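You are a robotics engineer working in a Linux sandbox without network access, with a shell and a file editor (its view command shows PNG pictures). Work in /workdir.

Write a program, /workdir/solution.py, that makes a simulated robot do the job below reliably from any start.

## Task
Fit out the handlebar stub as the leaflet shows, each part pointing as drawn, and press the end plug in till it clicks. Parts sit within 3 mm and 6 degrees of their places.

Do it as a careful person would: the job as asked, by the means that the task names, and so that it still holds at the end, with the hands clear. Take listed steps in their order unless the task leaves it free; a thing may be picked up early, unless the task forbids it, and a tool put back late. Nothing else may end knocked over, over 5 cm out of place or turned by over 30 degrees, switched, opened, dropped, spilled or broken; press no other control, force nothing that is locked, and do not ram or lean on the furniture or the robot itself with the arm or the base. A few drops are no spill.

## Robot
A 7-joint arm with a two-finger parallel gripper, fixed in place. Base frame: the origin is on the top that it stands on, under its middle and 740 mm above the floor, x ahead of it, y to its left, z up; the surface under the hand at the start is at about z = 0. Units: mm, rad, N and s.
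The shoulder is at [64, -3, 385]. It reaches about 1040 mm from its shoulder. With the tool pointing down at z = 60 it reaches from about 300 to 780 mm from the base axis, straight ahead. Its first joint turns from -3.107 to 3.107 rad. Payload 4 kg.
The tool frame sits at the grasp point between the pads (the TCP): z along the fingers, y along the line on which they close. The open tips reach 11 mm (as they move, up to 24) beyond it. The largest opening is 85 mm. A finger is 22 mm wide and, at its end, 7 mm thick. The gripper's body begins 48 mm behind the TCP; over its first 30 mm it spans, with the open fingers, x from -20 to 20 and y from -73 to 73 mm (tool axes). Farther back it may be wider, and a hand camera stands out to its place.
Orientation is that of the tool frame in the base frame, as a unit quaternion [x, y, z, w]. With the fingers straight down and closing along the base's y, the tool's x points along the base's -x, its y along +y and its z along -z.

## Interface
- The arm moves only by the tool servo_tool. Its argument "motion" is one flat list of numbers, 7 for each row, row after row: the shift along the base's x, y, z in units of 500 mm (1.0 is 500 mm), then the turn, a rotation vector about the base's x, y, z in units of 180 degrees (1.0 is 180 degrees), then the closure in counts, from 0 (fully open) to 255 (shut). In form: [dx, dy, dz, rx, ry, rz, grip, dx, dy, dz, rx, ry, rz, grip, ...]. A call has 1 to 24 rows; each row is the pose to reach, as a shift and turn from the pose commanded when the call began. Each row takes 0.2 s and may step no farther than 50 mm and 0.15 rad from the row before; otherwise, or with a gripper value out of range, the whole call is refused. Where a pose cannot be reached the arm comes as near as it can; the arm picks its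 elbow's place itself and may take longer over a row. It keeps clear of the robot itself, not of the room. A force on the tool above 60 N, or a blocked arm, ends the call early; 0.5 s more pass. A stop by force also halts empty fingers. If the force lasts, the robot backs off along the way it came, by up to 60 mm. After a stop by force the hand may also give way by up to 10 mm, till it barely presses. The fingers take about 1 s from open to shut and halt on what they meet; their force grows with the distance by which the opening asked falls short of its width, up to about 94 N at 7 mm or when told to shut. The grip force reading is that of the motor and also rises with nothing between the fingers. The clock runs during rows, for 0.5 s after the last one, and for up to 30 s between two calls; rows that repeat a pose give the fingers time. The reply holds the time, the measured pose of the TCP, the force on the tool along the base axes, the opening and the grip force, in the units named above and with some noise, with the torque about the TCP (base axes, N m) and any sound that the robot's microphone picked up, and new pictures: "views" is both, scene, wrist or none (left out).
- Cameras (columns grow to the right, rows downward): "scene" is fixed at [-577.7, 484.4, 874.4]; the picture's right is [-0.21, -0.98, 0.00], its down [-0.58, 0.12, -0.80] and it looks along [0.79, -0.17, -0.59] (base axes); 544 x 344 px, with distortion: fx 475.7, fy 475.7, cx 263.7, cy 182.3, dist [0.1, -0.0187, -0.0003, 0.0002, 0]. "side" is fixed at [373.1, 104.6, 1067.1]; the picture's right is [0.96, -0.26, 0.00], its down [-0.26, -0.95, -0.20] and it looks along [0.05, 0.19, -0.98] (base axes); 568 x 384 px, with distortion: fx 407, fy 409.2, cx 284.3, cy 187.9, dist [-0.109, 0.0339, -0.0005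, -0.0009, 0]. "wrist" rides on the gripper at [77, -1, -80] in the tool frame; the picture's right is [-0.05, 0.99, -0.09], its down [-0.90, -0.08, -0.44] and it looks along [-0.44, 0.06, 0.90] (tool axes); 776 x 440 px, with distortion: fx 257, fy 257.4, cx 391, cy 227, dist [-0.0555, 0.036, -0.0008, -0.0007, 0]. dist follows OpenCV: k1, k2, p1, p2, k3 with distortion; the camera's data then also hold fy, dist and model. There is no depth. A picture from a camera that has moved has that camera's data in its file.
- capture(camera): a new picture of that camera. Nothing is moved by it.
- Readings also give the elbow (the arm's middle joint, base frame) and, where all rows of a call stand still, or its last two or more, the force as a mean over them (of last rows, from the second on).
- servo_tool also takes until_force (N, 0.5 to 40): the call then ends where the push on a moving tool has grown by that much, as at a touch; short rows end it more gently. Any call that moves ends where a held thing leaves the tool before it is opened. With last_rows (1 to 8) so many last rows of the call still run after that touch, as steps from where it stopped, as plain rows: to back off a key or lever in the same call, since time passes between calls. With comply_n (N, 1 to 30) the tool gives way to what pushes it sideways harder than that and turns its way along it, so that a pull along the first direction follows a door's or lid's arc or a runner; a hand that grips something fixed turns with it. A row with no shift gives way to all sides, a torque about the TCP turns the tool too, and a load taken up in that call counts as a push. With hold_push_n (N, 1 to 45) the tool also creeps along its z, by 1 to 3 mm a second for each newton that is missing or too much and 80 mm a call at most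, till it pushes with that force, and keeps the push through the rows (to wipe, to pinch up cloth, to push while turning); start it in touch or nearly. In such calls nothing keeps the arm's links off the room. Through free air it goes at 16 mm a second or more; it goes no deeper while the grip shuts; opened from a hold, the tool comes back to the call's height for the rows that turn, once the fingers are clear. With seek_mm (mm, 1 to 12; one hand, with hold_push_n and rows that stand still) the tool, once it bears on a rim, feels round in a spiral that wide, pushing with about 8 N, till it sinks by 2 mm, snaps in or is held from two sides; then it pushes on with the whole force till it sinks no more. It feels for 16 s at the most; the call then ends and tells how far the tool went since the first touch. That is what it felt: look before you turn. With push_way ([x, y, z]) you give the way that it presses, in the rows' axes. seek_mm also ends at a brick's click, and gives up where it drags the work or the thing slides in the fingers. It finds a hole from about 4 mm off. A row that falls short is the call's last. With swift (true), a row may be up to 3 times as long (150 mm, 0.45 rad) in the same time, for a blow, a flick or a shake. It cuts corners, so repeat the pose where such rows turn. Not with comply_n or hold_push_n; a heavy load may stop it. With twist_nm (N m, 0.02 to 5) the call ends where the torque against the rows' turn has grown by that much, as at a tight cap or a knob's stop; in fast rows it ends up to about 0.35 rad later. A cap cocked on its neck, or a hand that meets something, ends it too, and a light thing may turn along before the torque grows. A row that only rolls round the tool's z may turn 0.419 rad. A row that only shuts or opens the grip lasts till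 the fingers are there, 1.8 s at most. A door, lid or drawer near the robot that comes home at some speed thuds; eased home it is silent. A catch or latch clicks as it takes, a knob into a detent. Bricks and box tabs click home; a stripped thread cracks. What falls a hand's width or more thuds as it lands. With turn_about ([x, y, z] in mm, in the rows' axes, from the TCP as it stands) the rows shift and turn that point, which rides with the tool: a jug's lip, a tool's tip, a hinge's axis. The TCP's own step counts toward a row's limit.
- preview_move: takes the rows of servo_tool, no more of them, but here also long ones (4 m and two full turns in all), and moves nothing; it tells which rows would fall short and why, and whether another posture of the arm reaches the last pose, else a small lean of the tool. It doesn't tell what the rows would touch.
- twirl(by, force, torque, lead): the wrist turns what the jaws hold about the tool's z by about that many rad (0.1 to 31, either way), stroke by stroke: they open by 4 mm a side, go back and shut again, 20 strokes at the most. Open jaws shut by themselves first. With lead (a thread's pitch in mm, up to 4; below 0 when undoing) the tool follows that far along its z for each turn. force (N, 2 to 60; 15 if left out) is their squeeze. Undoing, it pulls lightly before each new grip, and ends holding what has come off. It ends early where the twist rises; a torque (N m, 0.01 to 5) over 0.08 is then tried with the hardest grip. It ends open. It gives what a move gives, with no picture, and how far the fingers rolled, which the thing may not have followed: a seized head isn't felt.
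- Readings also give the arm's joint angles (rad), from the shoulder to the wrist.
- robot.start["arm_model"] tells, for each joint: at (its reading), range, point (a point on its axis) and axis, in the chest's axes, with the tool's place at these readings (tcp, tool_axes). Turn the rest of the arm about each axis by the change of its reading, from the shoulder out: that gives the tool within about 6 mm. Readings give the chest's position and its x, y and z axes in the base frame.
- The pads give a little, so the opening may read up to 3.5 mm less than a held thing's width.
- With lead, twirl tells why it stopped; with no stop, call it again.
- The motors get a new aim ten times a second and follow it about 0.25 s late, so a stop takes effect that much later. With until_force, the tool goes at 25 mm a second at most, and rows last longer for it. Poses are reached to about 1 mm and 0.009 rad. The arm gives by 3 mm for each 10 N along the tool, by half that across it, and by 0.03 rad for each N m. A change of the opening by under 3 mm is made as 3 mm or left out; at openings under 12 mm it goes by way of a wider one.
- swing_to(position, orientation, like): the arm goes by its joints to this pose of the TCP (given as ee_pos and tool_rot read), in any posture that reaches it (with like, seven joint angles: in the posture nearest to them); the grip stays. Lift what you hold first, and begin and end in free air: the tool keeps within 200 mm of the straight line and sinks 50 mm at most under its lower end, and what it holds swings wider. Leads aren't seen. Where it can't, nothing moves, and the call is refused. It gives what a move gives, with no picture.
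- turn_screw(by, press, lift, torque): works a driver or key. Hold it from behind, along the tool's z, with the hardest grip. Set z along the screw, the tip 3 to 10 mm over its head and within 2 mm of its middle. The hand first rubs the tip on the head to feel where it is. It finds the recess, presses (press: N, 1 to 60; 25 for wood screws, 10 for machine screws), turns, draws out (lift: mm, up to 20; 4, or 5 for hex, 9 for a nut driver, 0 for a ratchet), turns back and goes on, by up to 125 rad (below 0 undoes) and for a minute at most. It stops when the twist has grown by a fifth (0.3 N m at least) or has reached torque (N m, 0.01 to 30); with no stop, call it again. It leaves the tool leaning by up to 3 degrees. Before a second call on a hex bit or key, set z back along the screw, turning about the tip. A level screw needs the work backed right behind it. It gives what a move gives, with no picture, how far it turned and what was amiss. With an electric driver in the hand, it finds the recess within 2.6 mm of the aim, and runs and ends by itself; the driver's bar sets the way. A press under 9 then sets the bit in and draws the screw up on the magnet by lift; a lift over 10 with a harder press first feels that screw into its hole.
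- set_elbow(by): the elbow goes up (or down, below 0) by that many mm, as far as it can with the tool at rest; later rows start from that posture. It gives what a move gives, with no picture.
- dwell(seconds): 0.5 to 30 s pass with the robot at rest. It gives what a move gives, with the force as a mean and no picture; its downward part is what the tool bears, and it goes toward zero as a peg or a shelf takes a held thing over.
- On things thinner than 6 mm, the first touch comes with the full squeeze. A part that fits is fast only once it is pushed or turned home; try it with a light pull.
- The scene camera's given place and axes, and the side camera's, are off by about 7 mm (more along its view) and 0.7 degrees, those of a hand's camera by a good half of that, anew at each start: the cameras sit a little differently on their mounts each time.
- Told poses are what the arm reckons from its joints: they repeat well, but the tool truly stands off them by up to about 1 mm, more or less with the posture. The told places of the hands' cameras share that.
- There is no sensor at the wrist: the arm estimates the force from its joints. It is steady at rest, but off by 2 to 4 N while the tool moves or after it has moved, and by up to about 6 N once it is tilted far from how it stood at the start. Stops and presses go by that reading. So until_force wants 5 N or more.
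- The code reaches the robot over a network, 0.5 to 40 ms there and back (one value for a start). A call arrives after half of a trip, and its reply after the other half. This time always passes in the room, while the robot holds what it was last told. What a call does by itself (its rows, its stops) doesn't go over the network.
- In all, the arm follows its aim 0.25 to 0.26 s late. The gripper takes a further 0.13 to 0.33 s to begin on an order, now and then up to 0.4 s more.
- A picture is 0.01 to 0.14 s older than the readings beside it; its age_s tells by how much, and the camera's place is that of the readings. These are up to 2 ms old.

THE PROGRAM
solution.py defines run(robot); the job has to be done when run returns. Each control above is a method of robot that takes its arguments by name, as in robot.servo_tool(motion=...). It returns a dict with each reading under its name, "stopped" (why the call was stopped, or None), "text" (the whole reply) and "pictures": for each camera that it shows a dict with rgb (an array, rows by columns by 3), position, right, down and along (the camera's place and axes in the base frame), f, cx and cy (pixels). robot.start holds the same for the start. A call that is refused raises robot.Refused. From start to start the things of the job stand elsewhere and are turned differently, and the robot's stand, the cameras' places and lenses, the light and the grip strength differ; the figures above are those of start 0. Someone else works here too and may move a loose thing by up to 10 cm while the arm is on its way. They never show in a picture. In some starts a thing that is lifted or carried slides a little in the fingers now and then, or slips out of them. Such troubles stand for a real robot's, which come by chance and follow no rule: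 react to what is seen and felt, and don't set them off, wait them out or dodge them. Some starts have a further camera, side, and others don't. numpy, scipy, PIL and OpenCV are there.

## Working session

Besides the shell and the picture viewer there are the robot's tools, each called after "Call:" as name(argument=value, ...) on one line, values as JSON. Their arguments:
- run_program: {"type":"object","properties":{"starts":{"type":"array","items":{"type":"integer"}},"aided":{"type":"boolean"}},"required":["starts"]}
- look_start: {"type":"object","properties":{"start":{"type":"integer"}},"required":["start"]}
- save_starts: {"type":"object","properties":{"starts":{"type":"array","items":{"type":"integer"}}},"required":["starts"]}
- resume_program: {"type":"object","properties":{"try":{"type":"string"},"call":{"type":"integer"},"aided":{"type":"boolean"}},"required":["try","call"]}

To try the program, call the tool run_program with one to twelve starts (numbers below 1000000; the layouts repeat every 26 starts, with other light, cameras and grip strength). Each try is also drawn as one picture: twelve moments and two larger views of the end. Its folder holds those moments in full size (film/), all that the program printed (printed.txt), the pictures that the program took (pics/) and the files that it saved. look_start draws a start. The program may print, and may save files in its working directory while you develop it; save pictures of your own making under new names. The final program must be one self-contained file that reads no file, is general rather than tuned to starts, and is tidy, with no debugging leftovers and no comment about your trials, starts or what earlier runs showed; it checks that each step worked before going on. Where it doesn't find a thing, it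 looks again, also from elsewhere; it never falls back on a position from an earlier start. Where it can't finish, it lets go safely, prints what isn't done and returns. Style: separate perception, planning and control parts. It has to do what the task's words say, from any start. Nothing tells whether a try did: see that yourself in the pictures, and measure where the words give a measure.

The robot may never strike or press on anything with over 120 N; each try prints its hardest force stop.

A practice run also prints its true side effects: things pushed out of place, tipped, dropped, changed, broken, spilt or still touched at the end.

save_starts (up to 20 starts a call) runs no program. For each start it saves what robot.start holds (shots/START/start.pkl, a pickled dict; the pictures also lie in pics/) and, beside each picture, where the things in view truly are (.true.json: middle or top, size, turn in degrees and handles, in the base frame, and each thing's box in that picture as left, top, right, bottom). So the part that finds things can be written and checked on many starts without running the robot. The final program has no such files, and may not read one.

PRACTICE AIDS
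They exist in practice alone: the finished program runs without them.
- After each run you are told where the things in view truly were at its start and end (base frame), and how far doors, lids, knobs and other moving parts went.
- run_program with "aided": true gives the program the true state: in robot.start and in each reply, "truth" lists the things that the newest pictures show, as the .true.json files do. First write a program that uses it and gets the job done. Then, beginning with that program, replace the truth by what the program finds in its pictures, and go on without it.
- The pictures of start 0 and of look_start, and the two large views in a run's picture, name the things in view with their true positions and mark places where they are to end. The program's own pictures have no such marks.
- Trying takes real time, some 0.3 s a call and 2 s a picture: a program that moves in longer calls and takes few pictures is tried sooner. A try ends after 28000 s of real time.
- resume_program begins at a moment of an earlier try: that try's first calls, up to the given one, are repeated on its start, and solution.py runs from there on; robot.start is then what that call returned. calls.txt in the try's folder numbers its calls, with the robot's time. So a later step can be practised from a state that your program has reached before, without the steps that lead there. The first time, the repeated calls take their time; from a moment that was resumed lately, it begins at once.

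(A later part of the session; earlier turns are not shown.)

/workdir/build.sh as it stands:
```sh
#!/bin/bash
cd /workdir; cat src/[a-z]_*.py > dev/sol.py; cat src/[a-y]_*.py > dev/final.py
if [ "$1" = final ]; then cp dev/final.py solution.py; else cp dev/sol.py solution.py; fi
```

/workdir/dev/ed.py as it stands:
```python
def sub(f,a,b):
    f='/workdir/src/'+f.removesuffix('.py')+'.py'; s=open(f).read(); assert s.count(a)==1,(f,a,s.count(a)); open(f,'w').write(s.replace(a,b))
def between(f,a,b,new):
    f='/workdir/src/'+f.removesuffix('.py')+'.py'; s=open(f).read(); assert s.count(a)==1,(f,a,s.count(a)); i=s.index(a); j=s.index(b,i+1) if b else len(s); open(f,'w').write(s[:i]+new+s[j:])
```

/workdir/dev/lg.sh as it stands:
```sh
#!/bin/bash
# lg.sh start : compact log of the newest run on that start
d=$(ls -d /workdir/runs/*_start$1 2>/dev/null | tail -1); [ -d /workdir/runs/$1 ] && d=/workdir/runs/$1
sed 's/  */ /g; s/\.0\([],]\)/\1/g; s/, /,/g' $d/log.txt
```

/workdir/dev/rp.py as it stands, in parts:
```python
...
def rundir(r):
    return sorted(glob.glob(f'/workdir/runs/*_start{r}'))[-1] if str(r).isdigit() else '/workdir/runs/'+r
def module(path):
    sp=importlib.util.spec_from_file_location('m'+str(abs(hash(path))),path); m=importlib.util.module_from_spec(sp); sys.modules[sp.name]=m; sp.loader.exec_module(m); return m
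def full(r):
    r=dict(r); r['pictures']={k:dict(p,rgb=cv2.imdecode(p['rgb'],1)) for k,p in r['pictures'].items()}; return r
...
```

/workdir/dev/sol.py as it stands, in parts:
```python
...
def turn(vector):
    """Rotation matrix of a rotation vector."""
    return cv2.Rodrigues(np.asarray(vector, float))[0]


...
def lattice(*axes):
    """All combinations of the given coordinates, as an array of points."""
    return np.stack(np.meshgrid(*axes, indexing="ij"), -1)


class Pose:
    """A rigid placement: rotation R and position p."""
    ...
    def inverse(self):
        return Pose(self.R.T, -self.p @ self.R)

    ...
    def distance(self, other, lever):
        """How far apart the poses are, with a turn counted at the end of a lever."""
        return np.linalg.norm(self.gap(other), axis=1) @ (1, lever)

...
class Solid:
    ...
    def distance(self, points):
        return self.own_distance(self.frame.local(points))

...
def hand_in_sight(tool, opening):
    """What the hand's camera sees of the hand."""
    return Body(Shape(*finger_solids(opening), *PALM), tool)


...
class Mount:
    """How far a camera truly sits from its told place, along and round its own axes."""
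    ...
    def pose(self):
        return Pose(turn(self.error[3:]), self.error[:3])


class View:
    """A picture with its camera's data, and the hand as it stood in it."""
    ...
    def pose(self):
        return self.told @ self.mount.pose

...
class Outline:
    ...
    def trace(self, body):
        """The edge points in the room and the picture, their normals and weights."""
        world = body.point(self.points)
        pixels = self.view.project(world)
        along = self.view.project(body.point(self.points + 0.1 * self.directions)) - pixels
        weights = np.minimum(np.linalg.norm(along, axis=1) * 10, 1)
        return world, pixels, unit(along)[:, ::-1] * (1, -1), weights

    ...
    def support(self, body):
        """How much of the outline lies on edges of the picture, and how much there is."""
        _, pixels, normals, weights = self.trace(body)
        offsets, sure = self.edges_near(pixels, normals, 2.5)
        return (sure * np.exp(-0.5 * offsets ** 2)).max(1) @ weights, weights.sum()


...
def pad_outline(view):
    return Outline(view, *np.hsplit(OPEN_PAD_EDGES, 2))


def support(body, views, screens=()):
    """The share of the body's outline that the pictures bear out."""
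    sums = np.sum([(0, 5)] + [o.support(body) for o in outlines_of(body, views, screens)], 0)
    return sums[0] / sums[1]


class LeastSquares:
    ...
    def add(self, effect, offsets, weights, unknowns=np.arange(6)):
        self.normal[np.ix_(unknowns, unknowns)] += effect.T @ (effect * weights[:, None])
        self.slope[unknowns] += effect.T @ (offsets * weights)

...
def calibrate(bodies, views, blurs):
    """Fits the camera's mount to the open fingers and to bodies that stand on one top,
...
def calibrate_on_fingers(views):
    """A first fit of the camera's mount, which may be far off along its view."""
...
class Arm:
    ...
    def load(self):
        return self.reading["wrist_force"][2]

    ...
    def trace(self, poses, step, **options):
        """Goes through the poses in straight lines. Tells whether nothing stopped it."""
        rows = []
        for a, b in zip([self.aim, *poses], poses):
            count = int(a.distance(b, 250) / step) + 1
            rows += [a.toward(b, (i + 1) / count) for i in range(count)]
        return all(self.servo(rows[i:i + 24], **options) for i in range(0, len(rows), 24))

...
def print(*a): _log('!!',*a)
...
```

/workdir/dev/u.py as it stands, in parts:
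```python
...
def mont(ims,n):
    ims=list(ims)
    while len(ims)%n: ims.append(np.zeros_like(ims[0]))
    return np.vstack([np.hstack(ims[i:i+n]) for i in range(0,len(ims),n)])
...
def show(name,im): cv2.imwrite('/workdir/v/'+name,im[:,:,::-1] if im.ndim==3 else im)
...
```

View /workdir/v/a.jpg

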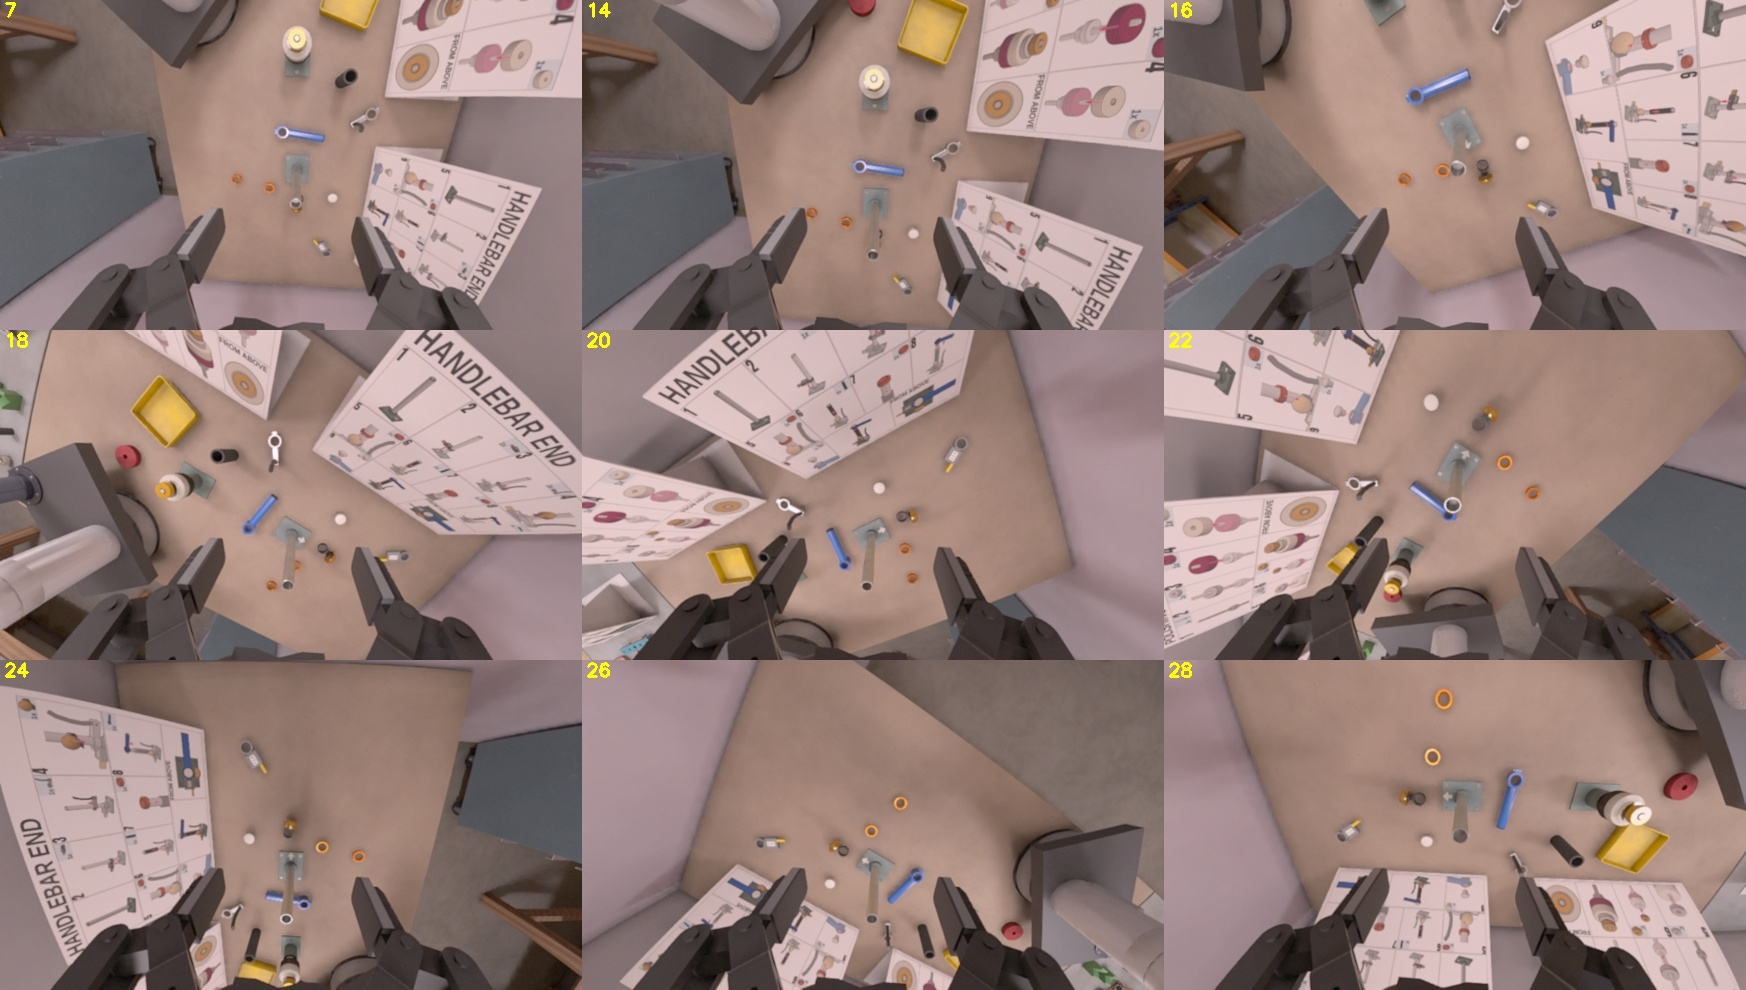

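```bash
cd /workdir/dev; cat > t68.py <<'E'
from rp import *
M=module('/workdir/dev/sol.py'); d=rundir(sys.argv[1])
rec=[r for r in pickle.load(open(d+'/rec.pkl','rb')) if not isinstance(r[2],str)]
mount=M.Mount(); views=[]
for r in rec[1:45]:
    if 'wrist' in r[2]['pictures'] and r[2]['grip_width']>80:
        q=full(r[2]); views.append(M.View(q['pictures']['wrist'],mount,M.hand_in_sight(M.Pose(M.Rotation.from_quat(q['tool_rot']).as_matrix(),q['ee_pos']),q['grip_width'])))
views=views[2:11]; v=views[0]; print('told',(v.hand.pose.inverse()@v.told).p.round(1),v.focus); ims=[]
for along in (-24,-15,-8,0,8,15):
    mount.error=np.array([0,0,along,0,0,0.]); M.calibrate([],views,(9,6,4,2.5,1.5,1))
    s=np.sum([M.pad_outline(v).support(v.hand) for v in views],0)
    print(along,mount.error[:3].round(1),(mount.error[3:]/M.DEG).round(2),s.round(),(s[0]/s[1]).round(2))
    v=views[5]; im=cv2.resize((255*(v.rgb[260:400,200:600]/255.)**0.6).astype(np.uint8),None,fx=2,fy=2,interpolation=cv2.INTER_CUBIC)
    for p in M.pad_outline(v).trace(v.hand)[1]: cv2.circle(im,tuple(np.int32((p-(200,260)+0.5)*2)),0,(0,255,0),-1)
    ims.append(im)
show('a.jpg',mont(ims,2))
E
python t68.py 071_start67; grep -h "^scene" ../runs/0[5-7]*/log.txt | sed 's/.*mount//' | awk '{print $3}' | tr -d ']' | sort -n | uniq | tr '\n' ' '
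```

```text
told [ 79.4  -5.4 -83.8] [240.2 240.3]
-24 [ -0.8   6.6 -19.5] [ 1.94 -1.27 -8.61] [ 252. 1332.] 0.19
-15 [  0.8  10.  -21.1] [ 2.94 -2.06 -9.  ] [ 279. 1332.] 0.21
-8 [-2.7 12.3  2. ] [ 0.88  0.07 -3.29] [ 333. 1332.] 0.25
0 [ 5.6  4.1 11.5] [-0.34  0.7   4.41] [ 405. 1332.] 0.3
8 [ 4.8  5.5 14.5] [0.73 0.16 3.28] [ 485. 1332.] 0.36
15 [ 2.2  3.  20.5] [ 1.77 -0.7  -0.56] [ 358. 1332.] 0.27
-14.1 -11.5 -6.9 -6.7 -5.9 -5.6 -3.7 -3.6 -3.5 -2.4 -2.0 -1.9 -1.3 -1.1 -0.4 -0.1 -0.0 0.4 0.8 1.1 1.2 1.5 1.7 1.9 2.1 2.3 2.4 2.8 2.9 3.1 3.2 3.3 3.7 3.8 5.1 5.7 5.9 8.3 8.4 8.8 9.6 12.9 14.0 
```

View /workdir/v/a.jpg

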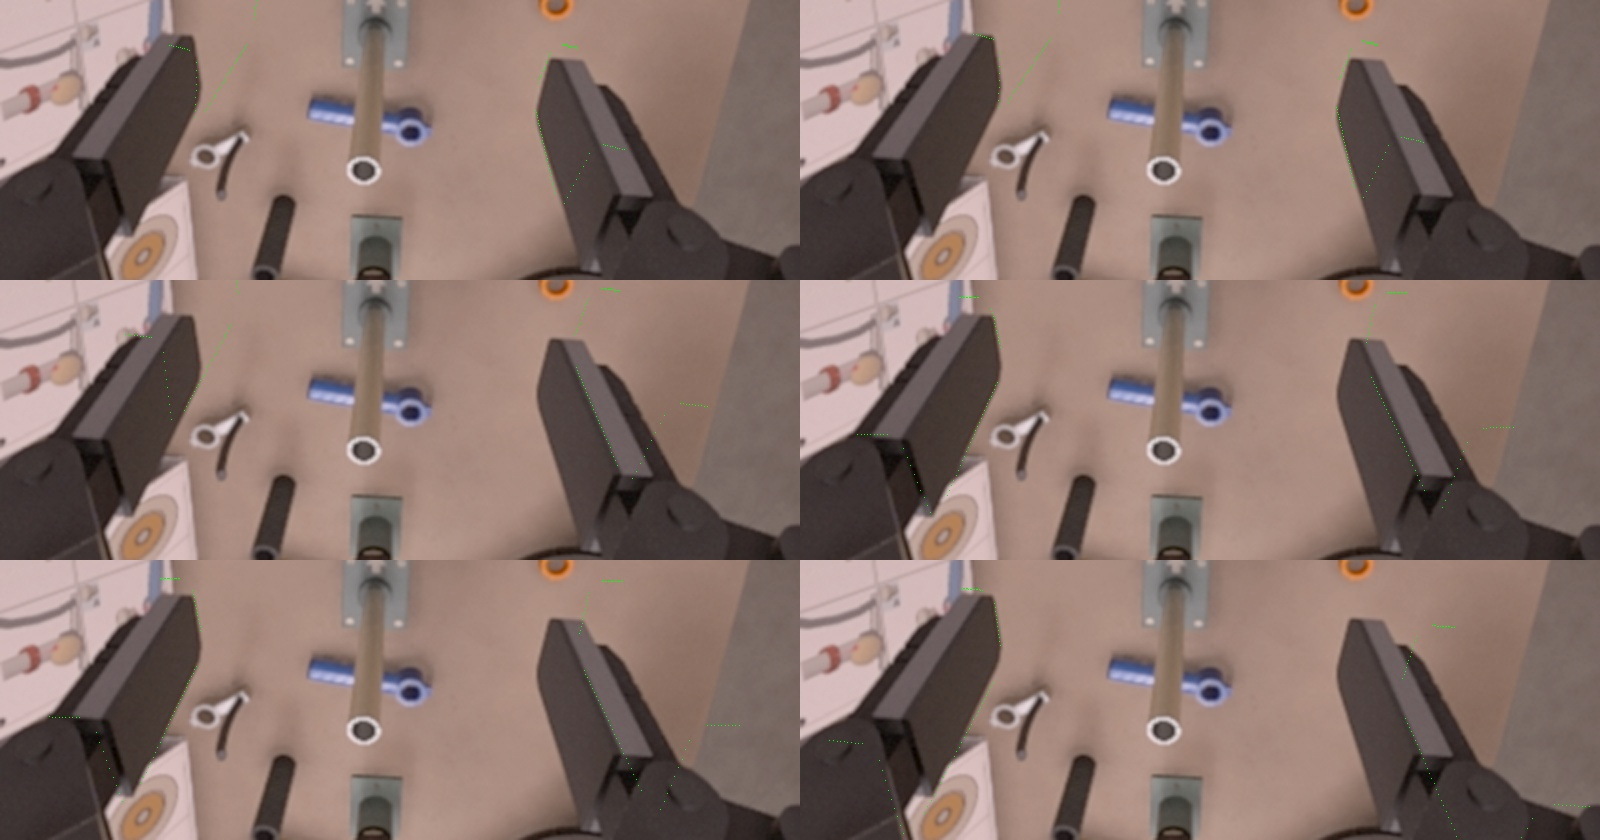

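```bash
cd /workdir; cat > /tmp/e.py <<'E'
import sys; sys.path.insert(0,'/workdir/dev')
from ed import *
between('c_vision','def calibrate_on_fingers(views)',None,'''def calibrate_on_fingers(views):
    """A first fit of the camera's mount, which may be far off in any direction."""
    mount, views, tries = views[0].mount, views[::1 + len(views) // 3], []
    for shift in lattice((-11, -5.5, 0, 5.5, 11), (-11, -5.5, 0, 5.5, 11), (-15, 0, 15)).reshape(-1, 3):
        mount.error = np.append(shift, np.zeros(3))
        calibrate([], views, (9, 6, 4, 2.5, 1.5))
        tries.append((sum(pad_outline(v).support(v.hand)[0] for v in views), mount.error))
    mount.error = max(tries, key=lambda result: result[0])[1]
''')
E
python /tmp/e.py; ./build.sh; cd dev; cat > t69.py <<'E'
from rp import *
import time
M=module('/workdir/dev/sol.py'); rng=np.random.default_rng(0); seen=set(); out=[]
for d in sorted(glob.glob('/workdir/runs/0[5-9]*'))[::-1]:
    s=d.split('start')[1]
    if s in seen: continue
    try: rec=[r for r in pickle.load(open(d+'/rec.pkl','rb'))[:50] if not isinstance(r[2],str)]
    except: continue
    seen.add(s); mount=M.Mount(); views=[]
    for r in rec[1:45]:
        if 'wrist' in r[2]['pictures'] and r[2]['grip_width']>80:
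            q=full(r[2]); views.append(M.View(q['pictures']['wrist'],mount,M.hand_in_sight(M.Pose(M.Rotation.from_quat(q['tool_rot']).as_matrix(),q['ee_pos']),q['grip_width'])))
    if len(views)<6: continue
    views=views[2:11]; t=time.process_time(); M.calibrate_on_fingers(views); t=time.process_time()-t
    sup=np.sum([M.pad_outline(v).support(v.hand) for v in views],0); e=mount.error.copy(); P=views[0].pose
    off=M.Pose(M.turn(rng.normal(0,0.5*M.DEG,3)),rng.uniform(-1,1,3)*(13,13,24))
    for v in views: v.told=v.pose@off
    M.calibrate_on_fingers(views[:2])
    out.append(f"{s}: {e[:3].round().astype(int).tolist()} r{np.abs(e[3:]).max()/M.DEG:.1f} s{sup[0]/sup[1]:.2f} re{views[0].pose.distance(P,0):.1f}")
print(' | '.join(out),t)
E
python t69.py
```

```text
67: [8, -3, 2] r0.3 s0.78 re0.2 | 66: [1, 0, -1] r0.4 s0.76 re1.1 | 62: [8, 3, -2] r0.4 s0.82 re0.8 | 61: [0, 5, -5] r0.3 s0.82 re1.5 | 59: [2, -1, 0] r0.3 s0.72 re0.9 | 58: [2, 3, 14] r0.2 s0.69 re0.4 | 54: [1, -2, 1] r0.2 s0.81 re0.1 | 48: [2, 3, -4] r0.0 s0.74 re0.6 | 57: [1, -1, 3] r0.4 s0.69 re1.8 | 56: [-2, -2, 2] r0.3 s0.75 re0.4 | 9: [-1, -1, -14] r0.3 s0.81 re1.8 | 26: [-1, 2, 1] r0.5 s0.77 re1.8 | 24: [0, 2, 1] r0.2 s0.77 re1.7 | 52: [6, 1, -11] r0.5 s0.78 re1.7 | 55: [7, 3, 5] r0.3 s0.71 re0.5 | 53: [5, -3, 1] r0.3 s0.75 re1.0 | 51: [6, 0, -7] r0.4 s0.77 re0.5 | 50: [3, -1, -1] r0.2 s0.81 re1.3 | 49: [1, 2, -7] r0.4 s0.74 re1.2 | 47: [-1, 0, 3] r0.6 s0.80 re0.5 | 46: [4, -3, 0] r0.1 s0.73 re0.7 | 45: [0, 5, -1] r0.2 s0.83 re0.6 | 44: [-2, -1, 1] r0.2 s0.82 re0.7 | 43: [5, 1, 3] r0.2 s0.76 re1.1 | 42: [1, -2, 5] r0.4 s0.63 re0.6 | 41: [6, -2, 1] r0.3 s0.70 re0.2 | 40: [1, -1, 6] r0.3 s0.76 re0.6 | 39: [2, -1, 0] r0.3 s0.71 re0.7 | 38: [0, 0, -6] r0.2 s0.81 re1.3 | 37: [0, 4, 3] r0.2 s0.75 re0.5 | 36: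 [0, -2, 3] r0.3 s0.69 re1.5 | 35: [5, -3, 9] r0.2 s0.76 re0.9 | 34: [4, 3, 3] r0.4 s0.80 re0.7 | 32: [1, 4, 3] r0.4 s0.81 re0.8 | 28: [2, 0, -4] r0.1 s0.74 re0.3 | 33: [-1, 1, -2] r0.1 s0.79 re1.9 | 30: [4, 6, -2] r0.4 s0.79 re0.7 | 29: [-1, -3, 4] r0.2 s0.79 re0.9 | 18: [-1, 2, 3] r0.2 s0.75 re0.4 | 31: [1, 3, 0] r0.6 s0.81 re0.8 | 23: [4, -2, 8] r0.3 s0.81 re0.8 | 27: [1, 0, 2] r0.1 s0.75 re1.4 | 19: [-2, 0, 9] r0.4 s0.77 re1.3 4.368308124999999
```

```bash
cd /workdir; dev/lg.sh 071_start61 > /tmp/l; grep -n "PLAN bell\|locate bell\|!!\|PLAN NONE" /tmp/l | sed -n 1,48p | cut -c1-175; n=$(grep -n "didn't get hold" /tmp/l | head -1 | cut -d: -f1); sed -n "$((n-9)),${n}p" /tmp/l | cut -c1-170
```

```text
36: locate bell [580.8,83.9,-9.9] yaw 94.3 up [0,0,1] 0.59 1.6s | err [-0.3,0.6,-1.7] yaw 0.3 tilt 0/0
166:PLAN bell stub [((0,0,6),45,90,0) open 46 n2 c2.07 at [581,84,-9] tilt 0] [((0,0,6),45,90,0) open 37 n2 c0.20 at [492,183,39] tilt 0] 3.1s
185:!! Step 3,bell: the hand didn't come clear.
187:!! Step 3,bell: it slipped out of the fingers.
223: locate bell [330.3,76.1,7.6] yaw 123.4 up [0.99,0.07,0.16] 0.58 1.0s | err [-2.7,3.5,-1.9] yaw 34.4 tilt 81/78
247:PLAN bell SHIFT [[3,-12,13] w52 lean 30 open 70 n2 c-0.33 at [330,76,8] tilt 81] [[3,-12,13] w52 lean -51 open 70 n2 c0.00 at [702,88,-8] tilt 0] 11.7s
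264:!! Step 3,bell: things aren't where they were.
266:PLAN NONE 7.8s
267:PLAN NONE 5.8s
269:!! Step 3,bell: the hand has no way to it.
284: locate bell [330.2,75.3,5.5] yaw 161.5 up [0.99,-0.03,0.15] 0.6 0.9s | err [-2.9,3.2,-2.4] yaw 72.5 tilt 81/78
285:PLAN bell SHIFT [[3,-12,14] w52 lean 25 open 70 n2 c-0.67 at [330,75,5] tilt 81] [[3,-12,14] w52 lean -56 open 70 n2 c0.12 at [702,88,-9] tilt 0] 11.7s
301:!! Step 3,bell: things aren't where they were.
303:PLAN bell SHIFT [[2,-11,15] w52 lean 20 open 70 n2 c1.28 at [332,75,12] tilt 83] [[2,-11,15] w52 lean -63 open 70 n2 c0.77 at [695,80,-9] tilt 0] 15.1s
322:!! Step 3,bell: the fingers didn't get hold of it.
338: locate bell [322.5,81.4,4] yaw 142.3 up [0.97,-0.04,0.22] 0.65 0.8s | err [-2.7,5.5,-0.9] yaw 34.3 tilt 77/68
339:PLAN bell SHIFT [[4,-12,13] w52 lean 35 open 70 n2 c-0.34 at [323,81,4] tilt 77] [[4,-12,13] w52 lean -42 open 70 n2 c0.00 at [702,88,-8] tilt 0] 12.1s
359:!! Step 3,bell: the fingers didn't get hold of it.
375: locate bell [316.4,90.6,5] yaw 133.3 up [0.99,-0.05,0.15] 0.64 0.8s | err [-1.7,4.9,-0.7] yaw 42.3 tilt 82/68
376:PLAN bell SHIFT [[2,-12,15] w52 lean 20 open 70 n2 c-0.72 at [316,91,5] tilt 82] [[2,-12,15] w52 lean -62 open 70 n2 c0.22 at [665,88,-9] tilt 0] 12.2s
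396:!! Step 3,bell: the fingers didn't get hold of it.
413: locate bell [312.4,98.3,4.9] yaw 121.6 up [0.99,-0.05,0.15] 0.63 0.8s | err [-0.8,3.3,-0.7] yaw 43.6 tilt 81/68
414:PLAN bell SHIFT [[4,-12,12] w52 lean 40 open 70 n2 c-0.12 at [312,98,5] tilt 81] [[4,-12,12] w52 lean -36 open 70 n2 c0.00 at [705,98,-8] tilt 5] 12.0s
434:!! Step 3,bell: the fingers didn't get hold of it.
450: locate bell [311.4,109.8,3.9] yaw 95.9 up [0.98,-0.05,0.22] 0.64 0.9s | err [1.3,2.2,-1] yaw 39.9 tilt 78/68
451:PLAN bell SHIFT [[1,-12,15] w52 lean 15 open 70 n2 c-0.77 at [311,110,4] tilt 78] [[1,-12,15] w52 lean -63 open 70 n2 c0.54 at [665,88,-9] tilt 0] 13.0s
470:!! Step 3,bell: the fingers didn't get hold of it.
487: locate bell [312.1,118.7,3.5] yaw 84.6 up [0.97,-0.06,0.22] 0.64 0.8s | err [2.4,2.2,-1.1] yaw 40.6 tilt 77/68
488:PLAN bell SHIFT [[-1,-12,14] w52 lean -0 open 70 n2 c-0.34 at [312,119,4] tilt 77] [[-1,-12,14] w52 lean -62 open 70 n2 c0.31 at [700,85,-6] tilt 15] 12.6s
508:!! Step 3,bell: the fingers didn't get hold of it.
526: locate bell [318.2,133.1,3.5] yaw 66.7 up [0.98,-0.07,0.21] 0.64 0.9s | err [5.3,3.1,-1.1] yaw 46.7 tilt 78/68
527:PLAN bell SHIFT [[-1,-12,14] w52 lean 0 open 70 n2 c-0.28 at [318,133,4] tilt 78] [[-1,-12,14] w52 lean -63 open 70 n2 c0.25 at [663,92,-6] tilt 15] 14.0s
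547:!! Step 3,bell: the fingers didn't get hold of it.
565: locate bell [307,163.2,4.1] yaw 106.5 up [0.98,-0.07,0.18] 0.64 0.9s | err [0.8,1.8,-1] yaw 44.5 tilt 80/68
566:PLAN bell SHIFT [[2,-12,15] w52 lean 20 open 70 n2 c-0.72 at [307,163,4] tilt 80] [[2,-12,15] w52 lean -60 open 70 n2 c0.53 at [665,88,-9] tilt 0] 12.3s
586:!! Step 3,bell: the fingers didn't get hold of it.
603: locate bell [315.7,184.7,3.8] yaw 69.2 up [0.98,-0.06,0.21] 0.65 0.9s | err [5.2,3.2,-1] yaw 42.2 tilt 78/68
604:PLAN bell SHIFT [[-1,-12,14] w52 lean -0 open 70 n2 c-0.20 at [316,185,4] tilt 78] [[-1,-12,14] w52 lean -63 open 70 n2 c0.26 at [663,92,-6] tilt 15] 12.3s
624:!! Step 3,bell: the fingers didn't get hold of it.
643: locate bell [314.8,216.3,3.9] yaw 73.5 up [0.98,-0.08,0.18] 0.64 0.8s | err [5.5,2.9,-1] yaw 50.5 tilt 80/68
644:PLAN bell SHIFT [[-1,-12,14] w52 lean 5 open 70 n2 c0.05 at [315,216,4] tilt 80] [[-1,-12,14] w52 lean -65 open 70 n2 c0.40 at [664,91,-7] tilt 10] 12.1s
663:!! Step 3,bell: the fingers didn't get hold of it.
682: locate bell [323.4,224.5,4.8] yaw 54.6 up [0.99,-0.06,0.14] 0.63 0.9s | err [6.2,2.9,-0.7] yaw 48.6 tilt 82/68
683:PLAN bell SHIFT [[2,-12,9] w52 lean -15 open 70 n2 c1.89 at [323,225,5] tilt 82] [[2,-12,9] w52 lean 52 open 70 n2 c0.52 at [663,92,-1] tilt 15] 19.3s
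710:!! Step 3,bell: it slid in the fingers.
739: locate bell [704.6,98.8,-9.2] yaw -95.5 up [0,0,1] 0.57 0.8s | err [-0.3,1,-1] yaw 0.5 tilt 0/0
740:PLAN bell stub [((0,-25,21.4),-20,90,0) open 50 n2 c1.37 at [705,99,-9] tilt 0] [((0,-25,21.4),-20,90,0) open 41 n2 c0.20 at [492,183,39] tilt 0] 3.2s
811:!! Step 4,lock ring: it slipped out of the fingers.
 #235 646s servo 1r [0,0,0] -> [354.2,75.8,67.7] F [1,0,-0] w 68.3 0.1 PIC 
 follow lying bell d [0.2,-0.2,-0.2] rot [-2.9,0.2,-0.1] sup 0.51>0.57 | err [-1.6,2.3,-0.8] yaw -0.2 tilt 80/78
 #236 650s servo 14r [0.2,0.5,-40.3] 10 -> [354.8,75.9,27] F [0,1,-1] w 68.3 0.1 
 #237 651s servo 1r [0,0,0] -> [354.8,75.7,27.2] F [0,1,-1] w 68.3 0.1 PIC 
 follow lying bell d [-0.4,0.3,-0.8] rot [-2.4,0.4,0.3] sup 0.54>0.64 | err [-2,2.5,-1.8] yaw -0.8 tilt 79/78
 #238 654s servo 3r [0,0,0] -> [354.8,75.7,27.2] F [0,1,-1] w 44.6 0.1 
 #239 655s servo 3r [0,0,0] -> [354.8,75.7,27.1] F [0,1,-1] w 40.3 0.1 
 #240 657s servo 3r [0,0,0] -> [354.8,75.7,27.1] F [0,1,-1] w 68.3 0.0 
 forget bell
!! Step 3,bell: the fingers didn't get hold of it.
```

```bash
cd /workdir; ls; ls src dev | head -150; wc -l src/*; cat build.sh
```

```text
build.sh
dev
pics
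runs
shots
solution.py
src
start0
v
dev:
cal.pkl
cal28.pkl
cal28b.pkl
d.py
dims.py
e1.py
e2.py
e3.py
e4.py
e5.py
e6.py
ed.py
exp1.py
falls.py
final.py
final_v1.py
leaf.py
lg.sh
lib0.py
m1.py
m2.py
map.py
measure.py
ov.py
pics.py
rp.py
sc
sc.py
sh
shots.py
slips.py
sm.py
sol.py
sol_old5.py
src_old1
src_old2
src_old3
src_old4
src_old5
src_old6
t1.py
t10.py
t11.py
t12.py
t13.py
t14.py
t15.py
t16.py
t17.py
t18.py
t19.py
t2.py
t20.py
t21.py
t22.py
t23.py
t24.py
t25.py
t26.py
t27.py
t28.py
t29.py
t3.py
t30.py
t31.py
t32.py
t33.py
t4.py
t40.py
t41.py
t42.py
t43.py
t44.py
t45.py
t46.py
t47.py
t48.py
t49.py
t5.py
t50.py
t51.py
t52.py
t53.py
t54.py
t55.py
t56.py
t57.py
t58.py
t59.py
t6.py
t60.py
t61.py
t62.py
t63.py
t64.py
t65.py
t66.py
t67.py
t68.py
t69.py
t7.py
t8.py
t9.py
u.py
x_cycle.py
x_drop.py
x_ease.py
x_grip.py
x_grip10.py
x_grip11.py
x_grip2.py
x_grip3.py
x_grip4.py
x_grip5.py
x_grip6.py
x_grip7.py
x_grip8.py
x_grip9.py
x_plug.py
x_probe.py
x_rock.py
x_wall.py
x_wall2.py
x_wall3.py
x_wring.py

src:
a_geometry.py
b_models.py
c_vision.py
d_find.py
e_relief.py
f_scene.py
h_plan.py
m_control.py
p_job.py
z_debug.py
   452 src/a_geometry.py
   237 src/b_models.py
   231 src/c_vision.py
   159 src/d_find.py
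    46 src/e_relief.py
   252 src/f_scene.py
   623 src/h_plan.py
   152 src/m_control.py
   494 src/p_job.py
    69 src/z_debug.py
  2715 total
#!/bin/bash
cd /workdir; cat src/[a-z]_*.py > dev/sol.py; cat src/[a-y]_*.py > dev/final.py
if [ "$1" = final ]; then cp dev/final.py solution.py; else cp dev/sol.py solution.py; fi
```

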